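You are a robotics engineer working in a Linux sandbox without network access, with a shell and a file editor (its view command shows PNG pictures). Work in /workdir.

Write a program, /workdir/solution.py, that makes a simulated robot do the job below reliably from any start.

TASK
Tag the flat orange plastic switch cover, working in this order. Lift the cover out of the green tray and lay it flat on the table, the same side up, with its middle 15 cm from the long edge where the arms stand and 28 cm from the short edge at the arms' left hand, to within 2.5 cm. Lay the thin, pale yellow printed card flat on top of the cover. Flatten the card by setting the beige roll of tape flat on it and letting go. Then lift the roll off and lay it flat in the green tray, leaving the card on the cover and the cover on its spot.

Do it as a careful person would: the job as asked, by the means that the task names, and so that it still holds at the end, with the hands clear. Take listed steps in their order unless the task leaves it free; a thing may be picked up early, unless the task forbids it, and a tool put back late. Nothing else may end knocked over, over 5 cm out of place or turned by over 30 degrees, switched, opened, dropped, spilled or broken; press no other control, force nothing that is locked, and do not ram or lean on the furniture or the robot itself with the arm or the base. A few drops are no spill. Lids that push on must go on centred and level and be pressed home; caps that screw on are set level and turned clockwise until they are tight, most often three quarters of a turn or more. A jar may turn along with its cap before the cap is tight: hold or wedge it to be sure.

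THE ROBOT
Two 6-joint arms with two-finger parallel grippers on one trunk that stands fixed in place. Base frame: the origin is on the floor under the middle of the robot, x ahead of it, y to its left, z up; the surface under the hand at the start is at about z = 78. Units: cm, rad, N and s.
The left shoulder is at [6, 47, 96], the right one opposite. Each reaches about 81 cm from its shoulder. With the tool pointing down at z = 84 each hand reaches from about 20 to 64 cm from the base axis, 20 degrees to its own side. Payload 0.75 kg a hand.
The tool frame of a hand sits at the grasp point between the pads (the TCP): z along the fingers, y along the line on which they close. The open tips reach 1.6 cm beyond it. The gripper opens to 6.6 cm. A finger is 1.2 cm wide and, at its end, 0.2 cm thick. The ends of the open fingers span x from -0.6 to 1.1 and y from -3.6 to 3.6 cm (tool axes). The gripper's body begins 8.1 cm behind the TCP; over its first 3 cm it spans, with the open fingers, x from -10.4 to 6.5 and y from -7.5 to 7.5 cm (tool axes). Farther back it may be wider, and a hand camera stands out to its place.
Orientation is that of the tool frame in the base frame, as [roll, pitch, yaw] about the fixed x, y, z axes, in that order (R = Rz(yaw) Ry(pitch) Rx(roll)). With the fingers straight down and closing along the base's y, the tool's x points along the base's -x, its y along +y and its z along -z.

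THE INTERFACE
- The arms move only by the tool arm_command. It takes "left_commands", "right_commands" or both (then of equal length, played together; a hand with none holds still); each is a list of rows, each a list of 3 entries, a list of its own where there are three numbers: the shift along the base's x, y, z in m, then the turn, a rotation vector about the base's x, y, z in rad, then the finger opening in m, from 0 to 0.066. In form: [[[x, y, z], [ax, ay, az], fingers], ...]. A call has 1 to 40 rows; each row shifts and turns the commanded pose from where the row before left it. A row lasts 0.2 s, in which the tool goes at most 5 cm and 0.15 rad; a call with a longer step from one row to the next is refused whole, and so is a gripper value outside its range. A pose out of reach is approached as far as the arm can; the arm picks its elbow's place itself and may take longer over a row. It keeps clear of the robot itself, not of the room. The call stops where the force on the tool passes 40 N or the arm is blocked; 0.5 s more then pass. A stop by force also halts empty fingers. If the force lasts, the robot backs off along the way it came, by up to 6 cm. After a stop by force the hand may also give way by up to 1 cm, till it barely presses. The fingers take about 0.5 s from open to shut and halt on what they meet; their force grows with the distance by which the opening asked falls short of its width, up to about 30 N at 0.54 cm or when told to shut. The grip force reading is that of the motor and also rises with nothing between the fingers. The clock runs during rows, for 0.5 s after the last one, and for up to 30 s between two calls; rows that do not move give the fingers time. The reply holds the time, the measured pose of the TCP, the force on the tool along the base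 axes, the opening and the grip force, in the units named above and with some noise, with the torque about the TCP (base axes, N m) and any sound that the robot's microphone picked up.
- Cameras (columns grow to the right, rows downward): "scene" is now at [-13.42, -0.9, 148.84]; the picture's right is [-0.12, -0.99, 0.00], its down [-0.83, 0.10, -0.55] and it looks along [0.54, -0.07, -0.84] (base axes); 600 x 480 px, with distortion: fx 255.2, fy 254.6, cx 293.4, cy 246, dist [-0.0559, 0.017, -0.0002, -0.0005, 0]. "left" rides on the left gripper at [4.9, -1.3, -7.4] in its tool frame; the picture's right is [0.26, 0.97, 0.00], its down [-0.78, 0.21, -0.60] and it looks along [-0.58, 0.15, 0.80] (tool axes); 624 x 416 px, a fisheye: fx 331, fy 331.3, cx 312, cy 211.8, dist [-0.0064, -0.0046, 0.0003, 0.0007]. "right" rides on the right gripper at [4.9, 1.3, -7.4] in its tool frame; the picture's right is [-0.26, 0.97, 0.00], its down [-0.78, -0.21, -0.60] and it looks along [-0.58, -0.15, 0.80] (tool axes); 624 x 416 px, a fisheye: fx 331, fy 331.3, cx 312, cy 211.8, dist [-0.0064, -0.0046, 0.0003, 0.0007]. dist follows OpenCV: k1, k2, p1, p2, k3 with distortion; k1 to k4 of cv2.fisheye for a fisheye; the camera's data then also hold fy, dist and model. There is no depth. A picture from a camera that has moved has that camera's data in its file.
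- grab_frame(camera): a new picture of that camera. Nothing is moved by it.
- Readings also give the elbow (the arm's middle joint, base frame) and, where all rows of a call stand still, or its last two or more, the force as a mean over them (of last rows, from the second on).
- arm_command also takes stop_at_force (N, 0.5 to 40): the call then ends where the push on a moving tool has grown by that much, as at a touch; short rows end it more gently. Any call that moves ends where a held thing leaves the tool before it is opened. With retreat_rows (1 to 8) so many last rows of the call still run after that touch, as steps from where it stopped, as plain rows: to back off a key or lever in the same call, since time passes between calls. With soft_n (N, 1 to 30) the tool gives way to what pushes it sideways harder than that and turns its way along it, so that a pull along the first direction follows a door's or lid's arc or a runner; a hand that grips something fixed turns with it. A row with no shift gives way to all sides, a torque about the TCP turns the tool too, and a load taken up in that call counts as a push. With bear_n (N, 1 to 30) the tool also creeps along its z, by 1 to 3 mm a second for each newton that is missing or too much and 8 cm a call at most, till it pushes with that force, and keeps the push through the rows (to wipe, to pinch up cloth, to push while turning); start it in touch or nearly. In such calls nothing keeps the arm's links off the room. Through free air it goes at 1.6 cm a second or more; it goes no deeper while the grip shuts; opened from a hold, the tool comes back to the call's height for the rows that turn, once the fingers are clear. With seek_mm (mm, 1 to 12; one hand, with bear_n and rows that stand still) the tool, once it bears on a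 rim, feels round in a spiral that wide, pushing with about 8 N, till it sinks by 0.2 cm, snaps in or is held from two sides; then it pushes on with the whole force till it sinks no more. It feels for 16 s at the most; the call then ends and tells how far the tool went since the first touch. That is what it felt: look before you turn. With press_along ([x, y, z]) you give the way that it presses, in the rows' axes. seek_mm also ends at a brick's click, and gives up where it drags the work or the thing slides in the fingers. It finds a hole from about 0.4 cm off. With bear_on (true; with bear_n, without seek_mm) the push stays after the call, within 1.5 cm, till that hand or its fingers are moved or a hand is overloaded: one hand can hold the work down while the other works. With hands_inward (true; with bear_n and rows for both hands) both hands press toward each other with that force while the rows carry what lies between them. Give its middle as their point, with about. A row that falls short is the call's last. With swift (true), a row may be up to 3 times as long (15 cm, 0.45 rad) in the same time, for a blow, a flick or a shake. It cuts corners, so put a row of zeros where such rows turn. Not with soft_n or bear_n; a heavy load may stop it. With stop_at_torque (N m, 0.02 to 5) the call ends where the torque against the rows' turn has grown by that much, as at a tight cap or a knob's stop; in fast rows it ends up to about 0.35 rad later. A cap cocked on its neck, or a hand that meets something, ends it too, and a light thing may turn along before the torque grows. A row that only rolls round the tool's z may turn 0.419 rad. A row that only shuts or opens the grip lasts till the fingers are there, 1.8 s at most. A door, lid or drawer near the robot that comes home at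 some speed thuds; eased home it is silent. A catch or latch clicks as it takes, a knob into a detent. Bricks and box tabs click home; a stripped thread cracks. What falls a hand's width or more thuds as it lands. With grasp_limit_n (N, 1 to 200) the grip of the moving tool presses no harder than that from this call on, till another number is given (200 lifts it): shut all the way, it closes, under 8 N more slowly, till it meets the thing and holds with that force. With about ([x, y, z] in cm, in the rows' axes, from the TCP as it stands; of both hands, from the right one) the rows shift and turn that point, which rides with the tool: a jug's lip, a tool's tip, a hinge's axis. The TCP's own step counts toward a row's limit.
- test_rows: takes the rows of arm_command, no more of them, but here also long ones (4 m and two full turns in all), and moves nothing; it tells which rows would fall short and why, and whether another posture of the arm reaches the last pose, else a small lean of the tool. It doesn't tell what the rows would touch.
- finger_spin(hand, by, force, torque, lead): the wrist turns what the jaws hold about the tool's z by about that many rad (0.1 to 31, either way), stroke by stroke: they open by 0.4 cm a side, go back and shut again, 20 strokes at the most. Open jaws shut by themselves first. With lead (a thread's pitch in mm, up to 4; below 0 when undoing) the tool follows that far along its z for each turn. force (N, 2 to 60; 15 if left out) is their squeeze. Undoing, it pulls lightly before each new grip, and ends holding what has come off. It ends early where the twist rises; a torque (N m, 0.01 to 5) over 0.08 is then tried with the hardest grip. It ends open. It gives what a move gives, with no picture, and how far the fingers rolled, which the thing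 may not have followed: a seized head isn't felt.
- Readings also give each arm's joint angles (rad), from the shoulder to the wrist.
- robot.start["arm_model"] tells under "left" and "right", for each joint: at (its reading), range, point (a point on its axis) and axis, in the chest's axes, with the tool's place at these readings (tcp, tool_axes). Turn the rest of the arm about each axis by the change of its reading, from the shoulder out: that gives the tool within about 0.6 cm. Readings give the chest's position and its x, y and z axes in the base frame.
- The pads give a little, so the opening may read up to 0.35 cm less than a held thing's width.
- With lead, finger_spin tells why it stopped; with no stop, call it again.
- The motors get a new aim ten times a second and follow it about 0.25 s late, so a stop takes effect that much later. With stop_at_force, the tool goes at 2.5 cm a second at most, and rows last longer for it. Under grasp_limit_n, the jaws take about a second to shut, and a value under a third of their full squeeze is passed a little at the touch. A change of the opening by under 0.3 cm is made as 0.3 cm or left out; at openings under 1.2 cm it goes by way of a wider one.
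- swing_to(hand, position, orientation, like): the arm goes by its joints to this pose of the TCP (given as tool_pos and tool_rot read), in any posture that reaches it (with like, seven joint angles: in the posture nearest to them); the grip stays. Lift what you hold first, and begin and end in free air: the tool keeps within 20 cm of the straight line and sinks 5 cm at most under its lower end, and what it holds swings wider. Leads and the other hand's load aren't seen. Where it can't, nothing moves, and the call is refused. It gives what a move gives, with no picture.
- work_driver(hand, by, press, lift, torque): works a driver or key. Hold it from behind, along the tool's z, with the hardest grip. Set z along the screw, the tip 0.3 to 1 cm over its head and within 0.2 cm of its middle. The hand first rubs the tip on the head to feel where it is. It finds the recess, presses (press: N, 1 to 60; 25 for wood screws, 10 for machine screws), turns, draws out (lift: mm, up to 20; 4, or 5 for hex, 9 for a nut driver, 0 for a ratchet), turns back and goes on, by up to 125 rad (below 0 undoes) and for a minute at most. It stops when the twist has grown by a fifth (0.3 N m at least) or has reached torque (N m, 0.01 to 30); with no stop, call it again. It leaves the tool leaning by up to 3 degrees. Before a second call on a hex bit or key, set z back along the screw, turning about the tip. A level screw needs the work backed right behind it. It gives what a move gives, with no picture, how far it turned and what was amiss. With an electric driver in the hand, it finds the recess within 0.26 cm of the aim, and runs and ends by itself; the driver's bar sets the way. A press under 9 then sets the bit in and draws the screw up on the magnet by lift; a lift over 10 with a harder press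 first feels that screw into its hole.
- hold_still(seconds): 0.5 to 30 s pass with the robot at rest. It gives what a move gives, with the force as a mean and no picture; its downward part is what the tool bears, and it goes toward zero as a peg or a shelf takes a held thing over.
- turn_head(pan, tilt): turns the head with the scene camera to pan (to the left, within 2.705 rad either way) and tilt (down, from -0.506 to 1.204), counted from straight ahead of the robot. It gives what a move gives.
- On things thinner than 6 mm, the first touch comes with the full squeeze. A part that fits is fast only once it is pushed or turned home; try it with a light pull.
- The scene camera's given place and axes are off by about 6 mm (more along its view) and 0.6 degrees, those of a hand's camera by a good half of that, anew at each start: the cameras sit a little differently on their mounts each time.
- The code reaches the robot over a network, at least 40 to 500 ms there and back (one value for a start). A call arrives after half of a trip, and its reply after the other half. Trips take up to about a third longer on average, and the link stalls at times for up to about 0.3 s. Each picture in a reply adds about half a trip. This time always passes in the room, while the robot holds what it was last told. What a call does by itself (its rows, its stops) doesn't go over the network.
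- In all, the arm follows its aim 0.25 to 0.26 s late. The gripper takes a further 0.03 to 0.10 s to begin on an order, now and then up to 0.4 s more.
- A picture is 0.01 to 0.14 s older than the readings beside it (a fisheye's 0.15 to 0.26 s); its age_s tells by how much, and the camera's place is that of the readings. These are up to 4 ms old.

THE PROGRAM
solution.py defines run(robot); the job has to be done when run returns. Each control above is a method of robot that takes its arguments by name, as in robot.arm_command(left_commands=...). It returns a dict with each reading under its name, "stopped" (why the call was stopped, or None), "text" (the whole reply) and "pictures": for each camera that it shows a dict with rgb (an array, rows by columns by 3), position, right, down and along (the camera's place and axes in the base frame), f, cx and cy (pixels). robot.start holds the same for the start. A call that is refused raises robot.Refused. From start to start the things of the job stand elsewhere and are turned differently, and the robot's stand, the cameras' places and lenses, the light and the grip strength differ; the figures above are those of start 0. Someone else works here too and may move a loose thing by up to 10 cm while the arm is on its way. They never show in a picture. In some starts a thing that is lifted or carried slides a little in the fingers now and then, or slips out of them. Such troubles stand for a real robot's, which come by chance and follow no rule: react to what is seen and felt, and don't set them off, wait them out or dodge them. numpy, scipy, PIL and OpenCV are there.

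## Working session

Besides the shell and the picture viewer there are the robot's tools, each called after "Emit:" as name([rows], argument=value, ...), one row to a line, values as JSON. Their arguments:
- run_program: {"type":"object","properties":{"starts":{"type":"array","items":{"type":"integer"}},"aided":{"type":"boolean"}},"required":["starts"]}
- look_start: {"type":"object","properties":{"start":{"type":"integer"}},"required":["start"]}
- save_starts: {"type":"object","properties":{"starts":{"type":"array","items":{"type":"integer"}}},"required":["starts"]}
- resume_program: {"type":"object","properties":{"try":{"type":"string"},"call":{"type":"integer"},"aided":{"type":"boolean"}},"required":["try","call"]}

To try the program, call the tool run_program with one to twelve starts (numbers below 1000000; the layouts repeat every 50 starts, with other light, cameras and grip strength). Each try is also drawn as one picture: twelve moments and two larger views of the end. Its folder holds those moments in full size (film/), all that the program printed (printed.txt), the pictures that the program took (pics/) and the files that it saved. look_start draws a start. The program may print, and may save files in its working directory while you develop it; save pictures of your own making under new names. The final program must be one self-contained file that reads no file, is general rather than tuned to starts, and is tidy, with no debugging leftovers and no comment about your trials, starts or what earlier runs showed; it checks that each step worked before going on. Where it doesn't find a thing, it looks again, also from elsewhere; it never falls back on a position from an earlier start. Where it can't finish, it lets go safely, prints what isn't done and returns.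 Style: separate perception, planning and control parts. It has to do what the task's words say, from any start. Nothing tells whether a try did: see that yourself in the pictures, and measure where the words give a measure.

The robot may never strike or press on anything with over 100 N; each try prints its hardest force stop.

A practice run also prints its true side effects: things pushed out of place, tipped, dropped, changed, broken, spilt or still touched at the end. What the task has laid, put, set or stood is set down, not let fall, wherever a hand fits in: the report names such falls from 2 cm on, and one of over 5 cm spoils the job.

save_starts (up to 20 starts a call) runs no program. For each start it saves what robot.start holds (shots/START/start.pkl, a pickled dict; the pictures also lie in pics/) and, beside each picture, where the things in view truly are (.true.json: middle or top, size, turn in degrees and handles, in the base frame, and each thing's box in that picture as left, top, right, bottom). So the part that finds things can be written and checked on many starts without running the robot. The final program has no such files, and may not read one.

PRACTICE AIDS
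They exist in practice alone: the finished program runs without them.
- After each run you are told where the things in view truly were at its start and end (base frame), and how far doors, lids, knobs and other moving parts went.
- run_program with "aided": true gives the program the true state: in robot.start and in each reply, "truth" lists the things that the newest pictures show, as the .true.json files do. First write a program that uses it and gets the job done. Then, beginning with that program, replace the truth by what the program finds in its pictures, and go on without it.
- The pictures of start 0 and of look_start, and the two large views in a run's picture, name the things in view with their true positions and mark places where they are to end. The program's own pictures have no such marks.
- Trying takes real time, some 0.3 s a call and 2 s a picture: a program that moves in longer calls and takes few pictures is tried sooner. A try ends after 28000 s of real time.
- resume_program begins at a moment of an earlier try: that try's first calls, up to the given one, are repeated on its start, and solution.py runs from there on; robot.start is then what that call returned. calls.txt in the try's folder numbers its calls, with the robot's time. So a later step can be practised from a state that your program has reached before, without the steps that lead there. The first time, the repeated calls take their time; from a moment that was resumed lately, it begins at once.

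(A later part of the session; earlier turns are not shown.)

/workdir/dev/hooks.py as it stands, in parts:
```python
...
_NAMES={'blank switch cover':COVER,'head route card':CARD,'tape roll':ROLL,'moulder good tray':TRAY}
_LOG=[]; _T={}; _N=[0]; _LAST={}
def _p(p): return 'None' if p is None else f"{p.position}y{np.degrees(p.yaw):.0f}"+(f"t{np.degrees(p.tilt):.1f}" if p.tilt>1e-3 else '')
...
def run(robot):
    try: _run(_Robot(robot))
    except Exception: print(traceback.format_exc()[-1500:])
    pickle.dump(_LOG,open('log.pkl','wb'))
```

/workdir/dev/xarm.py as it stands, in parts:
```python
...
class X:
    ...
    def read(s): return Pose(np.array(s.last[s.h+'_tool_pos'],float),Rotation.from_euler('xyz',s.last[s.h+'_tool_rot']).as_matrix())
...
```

Emit:
run_program(starts=[1,2,3,4,5,6], aided=true)

```text
start 1: the program ran to its end; ended at 408 s after 223 calls; force stops 0; side effects: pellet jug was pushed out of place; moulded good was pushed out of place; route card doesn't lie flat; picture: runs/010_start1/film.png
truly, at the start (base frame, cm): blank switch cover middle [45.0, -39.3, 79.7], turned 0.0 degrees; moulder table top [50.0, -30.0, 78.0], turned 0.0 degrees; head route card middle [58.6, 14.2, 78.0], turned -90.0 degrees; tape roll middle [35.6, 3.9, 80.4], turned 37.0 degrees; moulder good tray top [45.0, -39.3, 78.8], turned 0.0 degrees; moulder good tray middle [45.0, -39.3, 81.0], turned 0.0 degrees
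truly, at the end (base frame, cm): blank switch cover middle [45.3, -8.3, 78.9], turned -45.0 degrees; moulder table top [50.0, -30.0, 78.0], turned 0.0 degrees; head route card middle [42.9, -12.8, 79.2], turned -45.0 degrees; tape roll middle [45.0, -39.5, 80.4], turned 69.0 degrees; moulder good tray top [46.2, -54.6, 78.8], turned 3.0 degrees; moulder good tray middle [46.2, -54.6, 81.0], turned 3.0 degrees; measuring jug middle [48.6, -72.8, 85.2], turned 78.0 degrees
35.45 -4.4  89.05] w6.59 rise err[-0.09 -0.05 -0.07][-0.2  0.4  0.1]
   pic 202 scene coverT[45.3, -8.3, 78.9]y-45t0z[78.0, 79.8] cardT[42.9, -12.8, 79.2]y-45t18z[78.0, 80.4] rollT[45.0, -39.5, 80.4]y69t0z[78.0, 82.8]
   pic 204 scene coverT[45.3, -8.3, 78.9]y-45t0z[78.0, 79.8] cardT[42.9, -12.8, 79.2]y-45t18z[78.0, 80.4] rollT[45.0, -39.5, 80.4]y69t0z[78.0, 82.8]
   pic 206 scene coverT[45.3, -8.3, 78.9]y-45t0z[78.0, 79.8] cardT[42.9, -12.8, 79.2]y-45t18z[78.0, 80.4] rollT[45.0, -39.5, 80.4]y69t0z[78.0, 82.8]
   pic 208 scene coverT[45.3, -8.3, 78.9]y-45t0z[78.0, 79.8] cardT[42.9, -12.8, 79.2]y-45t18z[78.0, 80.4] rollT[45.0, -39.5, 80.4]y69t0z[78.0, 82.8]
Setback: not all things were found on the table
   pic 210 scene coverT[45.3, -8.3, 78.9]y-45t0z[78.0, 79.8] cardT[42.9, -12.8, 79.2]y-45t18z[78.0, 80.4] rollT[45.0, -39.5, 80.4]y69t0z[78.0, 82.8]
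   pic 212 scene coverT[45.3, -8.3, 78.9]y-45t0z[78.0, 79.8] cardT[42.9, -12.8, 79.2]y-45t18z[78.0, 80.4] rollT[45.0, -39.5, 80.4]y69t0z[78.0, 82.8]
SURVEY corner [30.04 20.3  78.  ]y-0 tray[ 16.21 -73.87  -0.  ]y3 cover[ 15.49 -28.12  -0.  ]y-44 card[ 13.85 -32.73   0.  ]y-50 roll[ 14.88 -59.03  -0.  ]y3
DRAG None
Setback: no way was found to slide the card
   pic 214 scene coverT[45.3, -8.3, 78.9]y-45t0z[78.0, 79.8] cardT[42.9, -12.8, 79.2]y-45t18z[78.0, 80.4] rollT[45.0, -39.5, 80.4]y69t0z[78.0, 82.8]
   pic 216 scene coverT[45.3, -8.3, 78.9]y-45t0z[78.0, 79.8] cardT[42.9, -12.8, 79.2]y-45t18z[78.0, 80.4] rollT[45.0, -39.5, 80.4]y69t0z[78.0, 82.8]
   pic 218 scene coverT[45.3, -8.3, 78.9]y-45t0z[78.0, 79.8] cardT[42.9, -12.8, 79.2]y-45t18z[78.0, 80.4] rollT[45.0, -39.5, 80.4]y69t0z[78.0, 82.8]
SURVEY corner [30.28 20.12 78.  ]y-0 tray[ 16.41 -73.99  -0.  ]y3 cover[ 15.49 -28.12  -0.  ]y-44 card[ 13.61 -32.94   0.  ]y-42 roll[ 14.98 -59.07  -0.  ]y-1
DRAG (array([38.  , -3.69,  0.  ]), True, np.float64(46.0))
  [219 t399] l at[ 39.14  48.13 114.91] w6.59 grip 6.6 0.0
  [220 t404] l at[37.7  -6.35 81.9 ] w6.59 swing_to err[ 0.47  0.38 -1.25][0.7 0.4 0.5] q [ 1.12  0.74  1.48 -1.01  0.3   1.24]
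   pic 221 left coverT[45.3, -8.3, 78.9]y-45t0z[78.0, 79.8] cardT[42.9, -12.8, 79.2]y-45t18z[78.0, 80.4] rollT[45.0, -39.5, 80.4]y69t0z[78.0, 82.8]
  locate card exp [ 43.68 -12.9   78.  ]y-43 -> None nofit
Setback: the left hand doesn't see the card
  [222 t407] l at[35.52 -4.41 84.45] w6.59 let_go err[-0.1   0.   -0.27][ 0.1  0.1 -0.2]
  [223 t408] l at[35.56 -4.53 89.48] w6.59 rise err[ 0.04 -0.12  0.03][0.2 0.1 0. ]

start 2: the program ran to its end; ended at 183 s after 104 calls; force stops 0; side effects: none; picture: runs/010_start2/film.png
truly, at the start (base frame, cm): blank switch cover middle [47.9, -30.0, 79.7], turned 0.0 degrees; moulder table top [50.0, -25.0, 78.0], turned 0.0 degrees; head route card middle [53.1, 17.6, 78.0], turned 103.0 degrees; tape roll middle [38.7, 13.7, 80.4], turned -118.0 degrees; moulder good tray top [47.9, -30.0, 78.8], turned 0.0 degrees; moulder good tray middle [47.9, -30.0, 81.0], turned 0.0 degrees
truly, at the end (base frame, cm): blank switch cover middle [44.8, -2.0, 78.9], turned -1.0 degrees; moulder table top [50.0, -25.0, 78.0], turned 0.0 degrees; head route card middle [44.5, -2.0, 79.8], turned -176.0 degrees; tape roll middle [48.0, -30.6, 81.2], turned -131.0 degrees; moulder good tray top [47.9, -30.0, 78.8], turned 0.0 degrees; measuring jug middle [50.9, -55.0, 85.2], turned 90.0 degrees; moulder good tray middle [47.9, -30.0, 81.0], turned 0.0 degrees
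[79.8, 79.8] rollT[44.7, -1.9, 82.2]y-126t0z[79.8, 84.6]
SURVEY corner [29.77 26.08 78.  ]y0 tray[ 17.99 -55.18  -0.  ]y0 cover[ 15.09 -27.08   0.  ]y1 card[ 15.03 -27.37   1.8 ]y4 roll[ 14.88 -26.98   1.8 ]y3
LEG roll right tilt10lo [44.64 -0.9  79.8 ]y108 -> [ 47.75 -29.1   78.8 ]y105
  [83 t147] r at[ 38.84 -48.58 115.11] w6.61 grip 6.6 0.1
  [84 t151] r at[46.66 -4.44 92.88] w6.61 swing_to err[ 0.69  0.45 -1.13][-0.7  1.4 -0. ] q [ 0.75  0.98  0.44  0.17  1.68 -1.11]
   pic 85 right cardT[44.5, -2.0, 79.8]y-176t0z[79.8, 79.8] rollT[44.7, -1.9, 82.2]y-126t0z[79.8, 84.6]
  locate roll exp [44.64 -0.9  79.8 ]y108 -> [44.67 -3.03 79.8 ]y108 lean[1.3 0.4 0. ] rise0.51 vis0.78 m0.81 odd1.1
  [86 t153] r at[40.18 -5.77 89.6 ] w4.41 pick err[-0.31 -0.58 -0.53][-0.8  0.6  0.1]
  [87 t155] r at[40.44 -4.66 87.59] w4.41 settle err[0.12 0.03 0.42][ 0.4 -0.7 -0.2]
  [88 t156] r at[40.21 -4.78 86.96] w4.41 settle err[-0.11 -0.09 -0.21][-0.5  0.4  0. ]
  [89 t157] r at[40.21 -4.7  86.96] w4.41 settle err[-0.11 -0.01 -0.21][-0.2  0.3 -0.1]
  [90 t158] r at[40.36 -4.52 86.97] w4.41 settle err[ 0.04  0.17 -0.2 ][ 0.3 -0.1 -0.2]
   pic 91 right cardT[44.5, -2.0, 79.8]y-176t0z[79.8, 79.8] rollT[44.7, -1.9, 82.2]y-126t0z[79.8, 84.6]
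  locate roll exp [44.67 -3.03 79.8 ]y108 -> [44.85 -2.3  79.8 ]y108 lean[2.9 0.  0. ] rise0.24 vis0.82 m0.74 odd2.0
  [92 t160] r at[40.2  -3.71 83.59] w4.41 pick err[-0.12 -0.32 -0.19][-0.1  0.3  0.1]
  [93 t162] r at[40.39 -3.21 83.66] w4.41 pick err[ 0.07  0.18 -0.12][ 0.2  0.1 -0. ]
  [94 t163] r at[40.4  -3.21 83.68] w1.90 grip 0.0 33.3
  [95 t167] r at[ 43.46 -30.56  90.38] w1.90 put err[0.14 0.62 0.7 ][1.2 0.5 0. ]
   pic 96 right coverT[44.8, -2.0, 78.9]y-1t0z[78.0, 79.8] cardT[44.5, -2.0, 79.8]y-176t0z[79.8, 79.8] rollT[48.0, -29.6, 89.1]y-127t1z[86.5, 91.7]
  inspect roll rel [0.15 0.17 0.09][0.  0.8 0. ] vis0.70 m0.81 odd0.3
  [97 t170] r at[ 43.3  -31.15  83.67] w1.86 settle err[-0.23  0.18  0.08][ 0.6 -0.3 -0. ]
  [99 t174] r at[ 43.32 -31.17  82.76] w1.86 touch_down F [3.05, 0.48, 6.56]
  [100 t175] r at[ 43.3  -31.21  82.74] w4.37 grip 4.4 0.1
  [101 t178] r at[ 43.79 -32.2   89.96] w4.37 put err[0.2  0.34 0.35][ 0.1 -0.3  0.2]
   pic 104 scene coverT[44.8, -2.0, 78.9]y-1t0z[78.0, 79.8] cardT[44.5, -2.0, 79.8]y-176t0z[79.8, 79.8] rollT[48.0, -30.6, 81.2]y-131t0z[78.8, 83.6]
SURVEY corner [29.5 26.2 78. ]y0 tray[ 18.25 -55.3   -0.  ]y0 cover[ 15.09 -27.08   0.  ]y1 card[ 14.93 -27.2    1.8 ]y4 roll[ 18.51 -56.12   0.8 ]y-5
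Done.

start 3: the program ran to its end; ended at 195 s after 125 calls; force stops 0; side effects: none; picture: runs/010_start3/film.png
truly, at the start (base frame, cm): blank switch cover middle [41.9, -30.0, 79.7], turned 0.0 degrees; moulder table top [50.0, -25.0, 78.0], turned 0.0 degrees; head route card middle [57.7, 18.3, 78.0], turned -43.0 degrees; tape roll middle [35.7, 14.7, 80.4], turned -13.0 degrees; moulder good tray top [41.9, -30.0, 78.8], turned 0.0 degrees; moulder good tray middle [41.9, -30.0, 81.0], turned 0.0 degrees; measuring jug middle [44.9, -55.0, 85.2], turned 90.0 degrees
truly, at the end (base frame, cm): blank switch cover middle [47.5, -10.3, 78.9], turned 12.0 degrees; moulder table top [50.0, -25.0, 78.0], turned 0.0 degrees; head route card middle [49.0, -11.7, 79.8], turned 0.0 degrees; tape roll middle [45.6, -2.4, 80.4], turned -55.0 degrees; moulder good tray top [41.9, -30.0, 78.8], turned 0.0 degrees; measuring jug middle [44.9, -55.0, 85.2], turned 90.0 degrees; moulder good tray middle [41.9, -30.0, 81.0], turned 0.0 degrees
d
   pic 113 scene coverT[47.5, -10.3, 78.9]y12t0z[78.0, 79.8] cardT[49.0, -11.7, 79.8]y0t0z[79.8, 79.9] rollT[45.6, -2.4, 80.4]y-55t0z[78.0, 82.8]
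SURVEY corner [30.93 25.7  78.  ]y-0 tray[ 11.4  -54.49  -0.  ]y-1 cover[ 15.75 -27.81  -0.  ]y31 card[ 20.37 -36.75   0.  ]y1 roll[ 13.92 -27.43   1.8 ]y-15
DRAG None
Setback: no way was found to slide the card
   pic 115 scene coverT[47.5, -10.3, 78.9]y12t0z[78.0, 79.8] cardT[49.0, -11.7, 79.8]y0t0z[79.8, 79.9] rollT[45.6, -2.4, 80.4]y-55t0z[78.0, 82.8]
SURVEY corner [30.93 25.58 78.  ]y-0 tray[ 11.28 -54.39  -0.  ]y-1 cover[ 15.75 -27.81  -0.  ]y31 card[ 20.27 -36.67   0.  ]y0 roll[ 13.89 -27.33   1.8 ]y-15
DRAG None
Setback: no way was found to slide the card
   pic 117 scene coverT[47.5, -10.3, 78.9]y12t0z[78.0, 79.8] cardT[49.0, -11.7, 79.8]y0t0z[79.8, 79.9] rollT[45.6, -2.4, 80.4]y-55t0z[78.0, 82.8]
SURVEY corner [30.93 25.58 78.  ]y-0 tray[ 11.28 -54.4   -0.  ]y-1 cover[ 15.75 -27.81  -0.  ]y31 card[ 20.28 -36.67   0.  ]y0 roll[ 13.89 -27.33   1.8 ]y2
DRAG None
Setback: no way was found to slide the card
   pic 119 scene coverT[47.5, -10.3, 78.9]y12t0z[78.0, 79.8] cardT[49.0, -11.7, 79.8]y0t0z[79.8, 79.9] rollT[45.6, -2.4, 80.4]y-55t0z[78.0, 82.8]
SURVEY corner [30.93 25.7  78.  ]y-0 tray[ 11.4 -54.5  -0. ]y-1 cover[ 15.75 -27.81  -0.  ]y31 card[ 20.36 -36.75   0.  ]y1 roll[ 13.93 -27.42   1.8 ]y-15
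DRAG None
Setback: no way was found to slide the card
   pic 121 scene coverT[47.5, -10.3, 78.9]y12t0z[78.0, 79.8] cardT[49.0, -11.7, 79.8]y0t0z[79.8, 79.9] rollT[45.6, -2.4, 80.4]y-55t0z[78.0, 82.8]
SURVEY corner [30.93 25.7  78.  ]y-0 tray[ 11.4  -54.49  -0.  ]y-1 cover[ 15.75 -27.81  -0.  ]y31 card[ 20.35 -36.75   0.  ]y0 roll[ 13.93 -27.42   1.8 ]y3
DRAG None
Setback: no way was found to slide the card
   pic 123 scene coverT[47.5, -10.3, 78.9]y12t0z[78.0, 79.8] cardT[49.0, -11.7, 79.8]y0t0z[79.8, 79.9] rollT[45.6, -2.4, 80.4]y-55t0z[78.0, 82.8]
SURVEY corner [30.93 25.7  78.  ]y-0 tray[ 11.4  -54.49  -0.  ]y-1 cover[ 15.75 -27.81  -0.  ]y31 card[ 20.37 -36.75   0.  ]y1 roll[ 13.93 -27.43   1.8 ]y-6
DRAG None
Setback: no way was found to slide the card
   pic 125 scene coverT[47.5, -10.3, 78.9]y12t0z[78.0, 79.8] cardT[49.0, -11.7, 79.8]y0t0z[79.8, 79.9] rollT[45.6, -2.4, 80.4]y-55t0z[78.0, 82.8]
SURVEY corner [30.93 25.7  78.  ]y-0 tray[ 11.4  -54.49  -0.  ]y-1 cover[ 15.75 -27.81  -0.  ]y31 card[ 20.35 -36.74   0.  ]y0 roll[ 13.93 -27.43   1.8 ]y-25
DRAG None
Setback: no way was found to slide the card

start 4: the program ran to its end; ended at 244 s after 167 calls; force stops 0; side effects: route card on the floor; route card was dropped, not set down; picture: runs/010_start4/film.png
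truly, at the start (base frame, cm): blank switch cover middle [52.2, -35.0, 79.7], turned 0.0 degrees; moulder table top [50.0, -30.0, 78.0], turned 0.0 degrees; head route card middle [61.8, 15.0, 78.0], turned -9.0 degrees; tape roll middle [40.2, 9.4, 80.4], turned 128.0 degrees; moulder good tray top [52.2, -35.0, 78.8], turned 0.0 degrees; moulder good tray middle [52.2, -35.0, 81.0], turned 0.0 degrees
truly, at the end (base frame, cm): 
 15.92 -27.71  -0.  ]y31 card[36.86 13.1   0.  ]y35 roll[ 10.25 -10.54  -0.  ]y0
DRAG (array([30.  , -3.33,  0.  ]), True, np.float64(22.0))
  [114 t172] l at[ 39.57  48.98 114.75] w6.57 grip 6.6 0.1
  [115 t176] l at[60.8  35.58 85.46] w6.57 swing_to err[-0.69 -0.25 -0.88][0.1 0.9 0.3] q [ 0.19  0.61  1.42  0.08  0.76 -0.22]
   pic 116 left
  locate card exp [67.1  33.54 78.  ]y34 -> None nofit
Setback: the left hand doesn't see the card
  [117 t178] l at[59.97 36.18 88.84] w6.57 let_go err[ 0.5   0.04 -0.35][-0.   0.1 -0.2]
  [118 t179] l at[60.01 36.13 93.7 ] w6.57 rise err[ 0.04 -0.05 -0.14][-0.1  0.1 -0.3]
   pic 121 scene
   pic 123 scene
   pic 125 scene
   pic 127 scene
Setback: not all things were found on the table
   pic 129 scene
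SURVEY corner [29.94 20.5  78.  ]y-0 tray[ 22.22 -54.59  -0.  ]y-1 cover[ 16.1  -27.64  -0.  ]y31 card[33.97 13.67  0.  ]y-61 roll[ 10.48 -10.47  -0.  ]y9
DRAG (array([26., -4.,  0.]), True, np.float64(10.0))
  [130 t195] l at[ 39.7   48.82 114.77] w6.57 grip 6.6 0.0
  [131 t198] l at[59.52 35.75 86.04] w6.57 swing_to err[-0.57 -0.04 -1.37][-0.3  0.6  0.5] q [ 0.19  0.67  1.25  0.05  1.07 -0.23]
   pic 132 left
  locate card exp [63.94 34.1  78.  ]y-61 -> None nofit
Setback: the left hand doesn't see the card
  [133 t201] l at[59.18 35.94 89.69] w6.57 let_go err[ 0.25 -0.1  -0.29][-0.1  0.6 -0.2]
  [134 t202] l at[59.72 35.81 95.15] w6.57 rise err[ 0.54 -0.13  0.46][-0.2 -0.7 -0.3]
   pic 137 scene
SURVEY corner [30.08 20.6  78.  ]y-0 tray[ 22.2  -54.65  -0.  ]y-0 cover[ 16.02 -27.71  -0.  ]y31 card[36.77 12.93  0.  ]y34 roll[ 10.36 -10.54  -0.  ]y9
DRAG (array([30.  , -3.33,  0.  ]), True, np.float64(22.0))
  [138 t210] l at[ 39.65  48.77 114.72] w6.57 grip 6.6 0.0
  [139 t213] l at[60.85 35.89 85.12] w6.57 swing_to err[-0.45  0.21 -1.22][0.2 1.4 0.1] q [ 0.17  0.61  1.41  0.12  0.77 -0.29]
   pic 140 left
  locate card exp [66.91 33.37 78.  ]y34 -> None nofit
Setback: the left hand doesn't see the card
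  [141 t216] l at[59.65 36.13 88.75] w6.57 let_go err[ 0.1  -0.32 -0.11][ 0.  -0.1 -0.3]
  [142 t217] l at[59.7  36.11 93.68] w6.57 rise err[ 0.05 -0.02 -0.07][-0.1  0.2  0.3]
   pic 145 scene
   pic 147 scene
   pic 149 scene
   pic 151 scene
Setback: not all things were found on the table
   pic 153 scene
   pic 155 scene
   pic 157 scene
   pic 159 scene
Setback: not all things were found on the table
   pic 161 scene
   pic 163 scene
   pic 165 scene
   pic 167 scene
Setback: not all things were found on the table

start 5: the program ran to its end; ended at 178 s after 110 calls; force stops 0; side effects: none; picture: runs/010_start5/film.png
truly, at the start (base frame, cm): blank switch cover middle [47.5, -30.0, 79.7], turned 0.0 degrees; moulder table top [50.0, -25.0, 78.0], turned 0.0 degrees; head route card middle [60.4, 19.2, 78.0], turned 171.0 degrees; tape roll middle [41.5, 9.0, 80.4], turned -179.0 degrees; moulder good tray top [47.5, -30.0, 78.8], turned 0.0 degrees; moulder good tray middle [47.5, -30.0, 81.0], turned 0.0 degrees; measuring jug middle [50.5, -55.0, 85.2], turned 90.0 degrees
truly, at the end (base frame, cm): blank switch cover middle [44.3, -2.4, 78.9], turned 47.0 degrees; moulder table top [50.0, -25.0, 78.0], turned 0.0 degrees; head route card middle [45.7, -3.9, 79.8], turned -149.0 degrees; tape roll middle [47.5, -30.3, 81.2], turned 177.0 degrees; moulder good tray top [47.5, -30.0, 78.8], turned 0.0 degrees; measuring jug middle [50.5, -55.0, 85.2], turned 90.0 degrees; moulder good tray middle [47.5, -30.0, 81.0], turned 0.0 degrees
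1.8 ]y-8
LEG roll right tilt10lo [45.44 -3.18 79.8 ]y67 -> [ 47.95 -30.17  78.8 ]y60
  [88 t145] r at[ 39.29 -48.44 115.22] w6.60 grip 6.6 0.0
  [89 t148] r at[44.18 -7.04 92.87] w6.60 swing_to err[ 0.38  0.   -1.14][-0.5  0.8 -0.3] q [ 0.78  0.64  1.07  0.07  1.29 -0.39]
   pic 90 right coverT[44.3, -2.4, 78.9]y47t0z[78.0, 79.8] cardT[45.7, -3.9, 79.8]y-149t0z[79.8, 79.8] rollT[44.9, -3.3, 82.2]y-173t0z[79.8, 84.6]
  locate roll exp [45.44 -3.18 79.8 ]y67 -> [44.99 -3.58 79.8 ]y67 lean[-3.3 -3.3  0. ] rise-0.32 vis0.90 m1.00 odd1.2
  [91 t150] r at[40.25 -2.62 89.81] w4.44 pick err[-0.18 -0.19 -0.32][-0.3  0.1 -0.1]
  [92 t151] r at[40.38 -2.15 87.28] w4.44 settle err[-0.25 -0.2   0.1 ][-0.3 -0.   0. ]
  [93 t152] r at[40.42 -2.04 86.73] w4.44 settle err[-0.21 -0.09 -0.45][-0.5  0.3 -0.1]
  [94 t153] r at[40.6  -1.7  87.35] w4.44 settle err[-0.03  0.25  0.17][ 0.5  0.2 -0.1]
  [95 t154] r at[40.7  -2.02 86.83] w4.44 settle err[ 0.07 -0.07 -0.35][ 0.1  0.  -0. ]
  [96 t155] r at[40.85 -1.94 87.3 ] w4.44 settle err[0.22 0.01 0.12][ 0.  -0.2  0.1]
  [97 t156] r at[40.64 -1.88 87.05] w4.44 settle err[ 0.01  0.07 -0.13][-0.  -0.2  0.1]
   pic 98 right coverT[44.3, -2.4, 78.9]y47t0z[78.0, 79.8] cardT[45.7, -3.9, 79.8]y-149t0z[79.8, 79.8] rollT[44.9, -3.3, 82.2]y-173t0z[79.8, 84.6]
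  locate roll exp [44.99 -3.58 79.8 ]y67 -> [44.89 -3.83 79.8 ]y67 lean[-3.1 -3.3 -0. ] rise-0.38 vis0.78 m1.00 odd0.4
  [99 t158] r at[40.82 -1.76 83.75] w4.44 pick err[ 0.05 -0.1  -0.03][-0.1  0.  -0.4]
  [100 t160] r at[40.85 -1.75 83.72] w1.54 grip 0.0 29.9
  [101 t164] r at[ 43.24 -27.83  90.14] w1.51 put err[-0.3   0.38  0.42][ 1.   0.6 -0. ]
   pic 102 right coverT[44.3, -2.4, 78.9]y47t0z[78.0, 79.8] cardT[45.7, -3.9, 79.8]y-149t0z[79.8, 79.9] rollT[46.6, -30.1, 87.6]y176t4z[84.7, 90.4]
  inspect roll rel [-0.14  0.38 -0.95][ 0.6 -3.2 -0. ] vis0.62 m1.00 odd2.0
  [103 t166] r at[ 43.85 -28.15  84.78] w1.51 settle err[-0.18 -0.14  0.19][-0.2 -0.1  0.1]
  [105 t170] r at[ 43.96 -28.01  83.61] w1.51 touch_down F [-0.7, 0.36, 6.51]
  [106 t172] r at[ 43.99 -28.04  83.47] w4.42 grip 4.4 0.0
  [107 t174] r at[ 43.26 -28.71  90.13] w4.42 put err[-0.16 -0.01 -0.29][-0.   0.7 -0.2]
   pic 110 scene coverT[44.3, -2.4, 78.9]y47t0z[78.0, 79.8] cardT[45.7, -3.9, 79.8]y-149t0z[79.8, 79.9] rollT[47.5, -30.3, 81.2]y177t0z[78.8, 83.6]
SURVEY corner [30.1  24.96 78.  ]y0 tray[ 17.61 -55.21   0.  ]y-0 cover[ 14.51 -27.52  -0.  ]y47 card[ 15.99 -28.87   1.8 ]y31 roll[ 17.84 -55.76   0.8 ]y1
Done.

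start 6: the program ran to its end; ended at 194 s after 104 calls; force stops 0; side effects: none; picture: runs/010_start6/film.png
truly, at the start (base frame, cm): blank switch cover middle [45.0, -27.6, 79.7], turned 0.0 degrees; moulder table top [50.0, -25.0, 78.0], turned 0.0 degrees; head route card middle [51.0, 16.7, 78.0], turned -86.0 degrees; tape roll middle [39.3, 10.5, 80.4], turned 174.0 degrees; moulder good tray top [45.0, -27.6, 78.8], turned 0.0 degrees; moulder good tray middle [45.0, -27.6, 81.0], turned 0.0 degrees
truly, at the end (base frame, cm): blank switch cover middle [44.5, -2.6, 78.9], turned 1.0 degrees; moulder table top [50.0, -25.0, 78.0], turned 0.0 degrees; head route card middle [44.0, -2.4, 79.8], turned -2.0 degrees; tape roll middle [45.5, -27.9, 81.2], turned 172.0 degrees; moulder good tray top [45.0, -27.6, 78.8], turned 0.0 degrees; measuring jug middle [48.0, -52.5, 85.2], turned 90.0 degrees; moulder good tray middle [45.0, -27.6, 81.0], turned 0.0 degrees
settle err[-0.17 -0.1   0.02][-0.  0. -0.]
  [80 t149] l at[45.87  1.98 83.85] w1.82 touch_down F [-5.88, 8.2, 5.63]
  [81 t151] l at[45.87  1.98 83.85] w4.39 grip 4.4 0.1
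  [82 t154] l at[43.73  2.31 89.95] w4.39 put err[ 0.21 -0.3  -0.46][ 0.3 -0.1  0. ]
   pic 85 scene coverT[44.5, -2.6, 78.9]y1t0z[78.0, 79.8] cardT[44.0, -2.4, 79.8]y-2t0z[79.8, 79.8] rollT[44.6, -2.7, 82.2]y177t0z[79.8, 84.6]
SURVEY corner [28.98 24.48 78.  ]y0 tray[ 15.49 -52.53  -0.  ]y0 cover[ 14.75 -27.31  -0.  ]y2 card[ 14.13 -27.06   1.8 ]y-1 roll[ 14.92 -27.58   1.8 ]y4
LEG roll right tilt10lo [44.08 -3.01 79.8 ]y65 -> [ 44.82 -27.95  78.8 ]y60
  [86 t161] r at[ 39.3  -48.08 115.56] w6.60 grip 6.6 0.0
  [87 t165] r at[42.83 -6.75 92.49] w6.60 swing_to err[ 0.55  0.05 -1.52][-0.7  1.  -0.1] q [ 0.81  0.61  1.12  0.06  1.26 -0.33]
   pic 88 right cardT[44.0, -2.4, 79.8]y-2t0z[79.8, 79.8] rollT[44.6, -2.7, 82.2]y177t0z[79.8, 84.6]
  locate roll exp [44.08 -3.01 79.8 ]y65 -> [44.73 -2.97 79.8 ]y65 lean[ 0.1 -0.3  0. ] rise0.05 vis0.93 m0.87 odd0.1
  [89 t167] r at[40.18 -1.69 90.09] w4.42 pick err[-0.04 -0.06 -0.04][ 0.1 -0.  -0.1]
  [90 t169] r at[40.42 -1.32 87.2 ] w4.42 settle err[-0.02 -0.16  0.02][ 0.1 -0.2 -0.1]
   pic 91 right cardT[44.0, -2.4, 79.8]y-2t0z[79.8, 79.8] rollT[44.6, -2.7, 82.2]y177t0z[79.8, 84.6]
  locate roll exp [44.73 -2.97 79.8 ]y65 -> [44.82 -2.96 79.8 ]y65 lean[ 0.2 -0.5 -0. ] rise0.01 vis0.84 m1.00 odd0.3
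  [92 t171] r at[40.54 -1.02 83.29] w4.42 pick err[-0.25 -0.4  -0.48][-0.4  0.3 -0. ]
  [93 t172] r at[40.65 -0.82 83.59] w4.42 pick err[-0.14 -0.2  -0.18][-0.3  0.3 -0. ]
  [94 t173] r at[40.62 -0.75 83.62] w1.52 grip 0.0 33.2
  [95 t178] r at[ 41.56 -25.14  89.99] w1.52 put err[-0.08  0.28  0.37][ 0.3  0.5 -0. ]
   pic 96 right cardT[44.0, -2.4, 79.8]y-2t0z[79.8, 79.8] rollT[45.2, -27.3, 88.6]y172t1z[86.1, 91.0]
  inspect roll rel [-0.01  0.22 -0.03][-0.1 -0.1 -0. ] vis0.65 m1.00 odd0.1
  [97 t180] r at[ 41.77 -25.75  83.5 ] w1.52 settle err[-0.08 -0.23 -0.15][ 0.1  0.  -0.2]
  [99 t184] r at[ 41.88 -25.7   82.6 ] w1.52 touch_down F [1.31, 1.45, 6.19]
  [100 t187] r at[ 41.89 -25.69  82.61] w4.42 grip 4.4 0.0
  [101 t189] r at[ 41.48 -26.59  89.64] w4.42 put err[0.17 0.16 0.13][ 0.3 -0.4  0.5]
   pic 104 scene cardT[44.0, -2.4, 79.8]y-2t0z[79.8, 79.8] rollT[45.5, -27.9, 81.2]y172t0z[78.8, 83.6]
SURVEY corner [29.14 24.35 78.  ]y0 tray[ 15.34 -52.4   -0.  ]y0 cover[ 14.75 -27.31  -0.  ]y2 card[ 14.15 -27.12   1.8 ]y-2 roll[ 15.92 -52.86   0.8 ]y1
Done.
```

```bash
cd /workdir; python3 - <<'E'
p='/workdir/dev/hooks.py'; s=open(p).read()
s=s.replace("_LOG=[];","import builtins\n_OUT=[]\ndef print(*a): _OUT.append(' '.join(map(str,a)))\n_LOG=[];")
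s=s.replace("    pickle.dump(_LOG,open('log.pkl','wb'))","""    pickle.dump(_LOG,open('log.pkl','wb')); open('dbg.txt','w').write('\\n'.join(_OUT)+'\\n')
    builtins.print(' | '.join([l[:70] for l in _OUT if not l.startswith((' ','SURVEY','LEG','DRAG','PINCH','LAY','STEP'))][:6]))""")
open(p,'w').write(s)
E
cat > dev/lg.sh <<'E'
#!/bin/sh
# lg.sh rundir from to : condensed log
f=/workdir/runs/$1/dbg.txt; [ -f $f ] || f=/workdir/runs/$1/printed.txt
python3 - "$f" "${2:-0}" "${3:-9999}" "${4:-}" <<'P'
import sys,re
n=0; last={}
for l in open(sys.argv[1]):
    l=l.rstrip(); m=re.match(r'\s*(?:\[|pic |!! )(\d+)',l)
    if m: n=int(m.group(1))
    if l.lstrip().startswith('pic'):
        out=[]
        for name,val in re.findall(r'(cover|card|roll|tray)T(\[.*?\]y-?\d+t\d+z\[.*?\])',l):
            if last.get(name)!=val: out.append(name+val)
            last[name]=val
        l=' '.join(l.split()[:3])+' '+' '.join(out)
    if int(sys.argv[2])<=n<=int(sys.argv[3]):
        if sys.argv[4]!='v' and re.match(r'\s*\[',l) and ('settle' in l or 'rise' in l or 'grip 6.6' in l): continue
        print(re.sub(r'  +',' ',l)[:200])
P
E
chmod +x dev/lg.sh; dev/lg.sh 010_start1 0 125
```

```text
pic 4 scene cover[45.0, -39.3, 79.7]y0t0z[78.8, 80.6] card[58.6, 14.2, 78.0]y-90t0z[78.0, 78.0] roll[35.6, 3.9, 80.4]y37t0z[78.0, 82.8]
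SURVEY corner [29.94 20.2 78. ]y-0 tray[ 15.22 -58.87 -0. ]y-0 cover[ 15.27 -59.04 0.8 ]y-0 card[28.7 -5.63 0. ]y91 roll[ 5.88 -15.97 -0. ]y-2
LEG cover right tilt0lo [ 45.09 -38.88 78.8 ]y-0 -> [44.88 -7.83 78. ]y-45
 [6 t12] r at[ 41.97 -39.41 89.95] w6.59 swing_to err[-0.62 -0.55 -0.65][-0.1 0.5 -0. ] q [0.21 0.16 1.92 0. 1.07 0.21]
pic 7 right 
 locate cover exp [ 45.09 -38.88 78.8 ]y-0 -> [ 45.26 -39.14 78.8 ]y-0 lean[0.5 0.3 1.3] rise0.14 vis1.00 m1.00 odd0.3
 [8 t14] r at[ 45.56 -38.92 86.19] w6.59 pick err[-0.15 0.22 -0.01][-0.1 0.1 0.1]
pic 10 right 
 locate cover exp [ 45.26 -39.14 78.8 ]y-0 -> [ 44.94 -39.15 78.8 ]y-0 lean[0.3 1.5 1.3] rise0.13 vis0.77 m1.00 odd1.0
 [11 t17] r at[ 44.96 -39.36 80.6 ] w6.59 pick err[-0.43 -0.2 -0.25][-0.2 0.7 -0.4]
 [12 t18] r at[ 45.19 -39.23 80.57] w6.59 pick err[-0.2 -0.07 -0.28][0. 0.2 0.1]
 [13 t20] r at[ 45.23 -39.17 80.61] w5.90 grip 0.0 20.9
 [14 t25] r at[45.17 -8.78 81.03] w5.90 put err[ 0.23 -0.47 -0.78][-1.9 -0.3 0.1]
pic 15 right cover[45.3, -9.3, 79.7]y-44t2z[78.5, 80.8]
 inspect cover rel [ 0.01 0.07 -0.29][-0.2 2.3 0.1] vis0.60 m1.00 odd0.8
 [19 t32] r at[45.11 -7.84 80.32] w5.90 touch_down F [6.85, 7.6, 6.21]
 [21 t36] r at[45.02 -7.84 86.65] w6.59 put err[ 0.27 0. -0.37][-0.4 0. -0.1]
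pic 24 scene cover[45.3, -8.3, 78.9]y-45t0z[78.0, 79.8]
SURVEY corner [29.94 20.32 78. ]y-0 tray[ 15.38 -58.95 -0. ]y-0 cover[ 15.55 -28.21 -0. ]y-44 card[28.7 -5.68 0. ]y91 roll[ 5.91 -16.09 -0. ]y-2
DRAG (array([28.7 , -3.02, 0. ]), True, np.float64(22.0))
 [26 t48] l at[53.49 17.93 84.65] w6.59 swing_to err[ 0. 0.17 -1.69][ 0.8 1.2 -0.1] q [ 0.55 0.61 1.44 0.01 0.73 -0.02]
pic 27 left 
 locate card exp [58.61 14.51 78. ]y91 -> [58.54 14.43 78. ]y91 lean[1.7 0.1 0.5] rise-0.26 vis0.77 m1.00 odd0.6
Setback: the left hand doesn't see the table's edge
 [28 t51] l at[52.28 18.64 88.26] w6.59 let_go err[-0.02 0.08 0.1 ][-0. 0.1 0.1]
pic 32 scene 
SURVEY corner [29.94 20.2 78. ]y-0 tray[ 15.25 -58.86 -0. ]y-0 cover[ 15.49 -28.12 -0. ]y-44 card[28.68 -5.62 0. ]y91 roll[ 5.87 -15.98 -0. ]y3
DRAG (array([26. , -3.01, 0. ]), True, np.float64(22.0))
 [34 t64] l at[53.2 18.32 85.3 ] w6.59 swing_to err[-0.32 0.5 -1.04][0.3 0.6 0.4] q [ 0.54 0.58 1.48 0.02 0.72 -0.04]
pic 35 left 
 locate card exp [58.61 14.51 78. ]y91 -> [58.56 14.43 78. ]y91 lean[1.7 0. 0.5] rise-0.25 vis0.81 m1.00 odd0.6
 edge [29.9 20.32 78. ]y-0 card rel [28.68 -5.82 0. ]
 [36 t67] l at[57.13 13.04 82.87] w0.00 drag_card err[-0.28 0. -0.28][0.3 0.1 0. ]
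 [39 t72] l at[57.53 12.7 79.74] w0.00 touch_down F [-3.22, 1.31, 8.42]
 [43 t79] l at[54.86 15.31 79.74] w0.00 rub [-2.68 2.82 0. ]
 [45 t83] l at[51.46 19.96 87.05] w6.59 drag_card err[ 0.65 -0.39 0.71][-0.7 -0.9 -0.2]
pic 46 left card[51.5, 8.1, 78.0]y-85t0z[78.0, 78.0]
 locate card exp [55.89 17.04 78. ]y91 -> [51.61 8.4 78. ]y96 lean[1.7 0.1 0.5] rise-0.25 vis0.72 m1.00 odd0.1
pic 49 scene 
SURVEY corner [29.94 20.2 78. ]y-0 tray[ 15.25 -58.86 -0. ]y-0 cover[ 15.49 -28.13 -0. ]y-44 card[ 21.72 -11.68 0. ]y-85 roll[ 5.88 -15.98 -0. ]y3
DRAG (array([21.72, -3.28, 0. ]), True, np.float64(22.0))
 [51 t96] l at[46.64 12.65 85.43] w6.59 swing_to err[-0.26 0.38 -0.91][0.4 0.5 0.4] q [ 0.71 0.52 1.58 -0.02 0.67 0.05]
pic 52 left 
 locate card exp [51.63 8.48 78. ]y-85 -> [51.41 8.14 78. ]y-85 lean[ 0.8 1.8 -0.3] rise0.32 vis0.86 m0.96 odd0.8
 edge [29.72 20.37 78. ]y-0 card rel [ 21.72 -12.18 0. ]
 [53 t99] l at[50.32 6.78 82.66] w0.00 drag_card err[ 0.05 0.02 -0.5 ][0.1 0.2 0.2]
 [56 t105] l at[50.31 6.57 80.31] w0.00 touch_down F [1.42, -0.66, 8.27]
 [60 t114] l at[50.35 14.79 80.34] w0.00 rub [0.02 8.3 0. ]
 [62 t118] l at[47.14 19.68 87.24] w6.59 drag_card err[ 0.41 -0.48 0.9 ][-0.7 -1.1 0.2]
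pic 63 left card[51.4, 16.3, 78.0]y-86t0z[78.0, 78.0]
 locate card exp [51.45 16.36 78. ]y-85 -> [51.38 16.57 78. ]y-86 lean[ 1.7 0.3 -0.3] rise-0.20 vis0.94 m1.00 odd3.0
Setback: the left hand doesn't see the table's edge
 [64 t120] l at[45.89 20.47 90.44] w6.59 let_go err[ 0.09 -0.13 0.06][-0.2 0.2 -0.2]
pic 68 scene 
SURVEY corner [29.94 20.2 78. ]y-0 tray[ 15.25 -58.86 -0. ]y-0 cover[ 15.49 -28.12 -0. ]y-44 card[21.65 -3.52 0. ]y-85 roll[ 5.88 -15.98 -0. ]y3
DRAG (array([21.65, -3.26, 0. ]), True, np.float64(10.0))
 [70 t132] l at[47.95 19.43 86.74] w6.59 swing_to err[-0.21 0.37 -0.67][-0.3 0.2 0.4] q [ 0.58 0.5 1.51 0.01 0.95 -0.04]
pic 71 left 
 locate card exp [51.58 16.63 78. ]y-85 -> [51.38 16.41 78. ]y-85 lean[ 1.9 -0.1 0.4] rise-0.17 vis0.84 m1.00 odd0.5
 edge [29.74 20.68 78. ]y-0 card rel [21.65 -4.22 0. ]
 [72 t135] l at[50.65 15.06 83.15] w0.00 drag_card err[0.14 0.25 0. ][0.1 0. 0.3]
 [75 t141] l at[50.48 14.69 79.73] w0.00 touch_down F [0.91, 0.67, 8.52]
 [80 t147] l at[50.38 15.49 79.71] w0.00 rub [0. 0.96 0. ]
 [82 t151] l at[48.33 19.14 87.96] w6.59 drag_card err[ 0.47 -0.5 0.55][-0.5 -0.8 -0.4]
pic 83 left card[51.2, 17.1, 78.0]y-86t0z[78.0, 78.0]
 locate card exp [51.28 17.21 78. ]y-85 -> [51.13 17.21 78. ]y-85 lean[ 1.9 -0.1 0.4] rise-0.24 vis0.94 m1.00 odd0.4
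 edge [29.74 20.58 78. ]y-0 card rel [21.39 -3.32 0. ]
PINCH az-58 dip8 grip[-6.47 -1.78 0. ] cost7.8
 [87 t164] l at[46.34 27.65 84.1 ] w6.59 swing_to err[-0.05 0.31 -0.95][0.4 1.7 0.7] q [ 0.09 0.64 2.26 -0.95 -1.27 1.78]
pic 88 left 
 locate card exp [51.13 17.21 78. ]y-85 -> [51.36 17.91 78. ]y-85 lean[ 0.9 1.3 -1.4] rise-0.51 vis0.93 m0.99 odd1.1
pic 91 left 
 locate card exp [51.36 17.91 78. ]y-85 -> [51.43 18.01 78. ]y-85 lean[ 0.7 1.4 -1.4] rise-0.52 vis0.82 m0.99 odd0.2
 [93 t171] l at[49.46 23.69 79.97] w1.34 take_card err[ 0.05 -0.03 0.02][-0.1 -0.1 -0. ]
 [94 t172] l at[49.5 23.69 79.99] w0.00 grip 0.0 19.9
pic 95 left card[51.4, 16.9, 79.2]y-86t8z[78.2, 80.2]
 shows_card True
LAY az-7 dip32 card[43.98 -7.18 79.8 ]y-35 cover[45.47 -7.38 78. ]y-45 cost5.3
 [96 t178] l at[38.04 -7.46 89.68] w0.00 lay_card err[ 0.47 0.02 -0.67][ 2.3 -0.5 -0.5]
pic 97 left card[43.3, -10.3, 87.3]y-39t29z[83.7, 90.9]
 locate cover exp [45.47 -7.38 78. ]y-45 -> [45.49 -7.18 78. ]y-45 lean[ 0.3 -1. -1.1] rise0.45 vis0.81 m1.00 odd2.0
LAY az-7 dip32 card[44. -6.99 79.8 ]y-35 cover[45.49 -7.18 78. ]y-45 cost5.3
 [98 t179] l at[39.48 -4.82 87.07] w0.00 lay_card err[-0.41 0.25 -1.78][ 1.7 0.2 -0. ]
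 [100 t185] l at[39.61 -4.98 82.96] w6.59 lay_card err[0. 0.05 0.42][-0.8 -0.2 0.2]
 [101 t187] l at[36.77 -4.4 82.63] w6.59 lay_card err[ 0.13 0.19 -0.33][0.7 0.3 0.1]
 [102 t188] l at[35.06 -4.47 88.75] w6.59 lay_card err[ 0.27 -0.33 0.12][-0.3 -0.3 -0. ]
pic 105 scene card[44.5, -8.1, 79.8]y-37t0z[79.8, 79.9]
SURVEY corner [30.18 20.32 78. ]y-0 tray[ 15.27 -58.92 -0. ]y-0 cover[ 15.49 -28.12 -0. ]y-44 card[ 14.56 -27.88 1.8 ]y-37 roll[ 5.69 -16.1 -0. ]y7
LEG roll right tilt10lo [35.77 4.18 78. ]y21 -> [45.49 -7.9 79.8 ]y30
 [107 t202] r at[32.35 2.64 91.07] w6.59 swing_to err[ 0.49 -0.01 -1.14][-1.2 0.1 -0. ] q [ 1.14 0.72 0.99 -0.16 1.33 0.81]
pic 108 right 
 locate roll exp [35.77 4.18 78. ]y21 -> [35.2 4.45 78. ]y21 lean[-1.7 0.6 1.3] rise-0.24 vis0.90 m1.00 odd0.9
 [109 t204] r at[35.87 -0.03 87.95] w4.45 pick err[-0.34 0.11 -0.38][-0.6 0.2 -0. ]
pic 113 right 
 locate roll exp [35.2 4.45 78. ]y21 -> [35.19 4.43 78. ]y21 lean[-1.9 0.7 1.3] rise-0.26 vis0.53 m0.92 odd0.2
 [114 t210] r at[37.08 0.37 81.83] w4.45 pick err[-0.17 0.13 -0.15][-0. -0.1 -0.2]
 [115 t212] r at[37.15 0.28 81.69] w1.54 grip 0.0 21.0
 [116 t215] r at[ 47.52 -11.55 85.57] w1.54 put err[ 0.01 -0.02 -0.92][-0.3 1.1 -0.2]
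pic 117 right roll[44.9, -8.6, 84.5]y52t2z[81.8, 87.1]
 inspect roll rel [ 0.4 -1.04 -0.69][ 0.3 5.3 -0. ] vis0.46 m0.76 odd1.7
 [122 t225] r at[ 46.62 -10.74 83.97] w1.54 touch_down F [1.16, -0.13, 6.72]
 [123 t226] r at[ 46.63 -10.77 83.82] w4.45 grip 4.4 0.0
 [124 t229] r at[ 44.79 -11.63 90.45] w4.45 put err[ 0.05 0.23 -0.02][-0.2 0.2 0.1]
```

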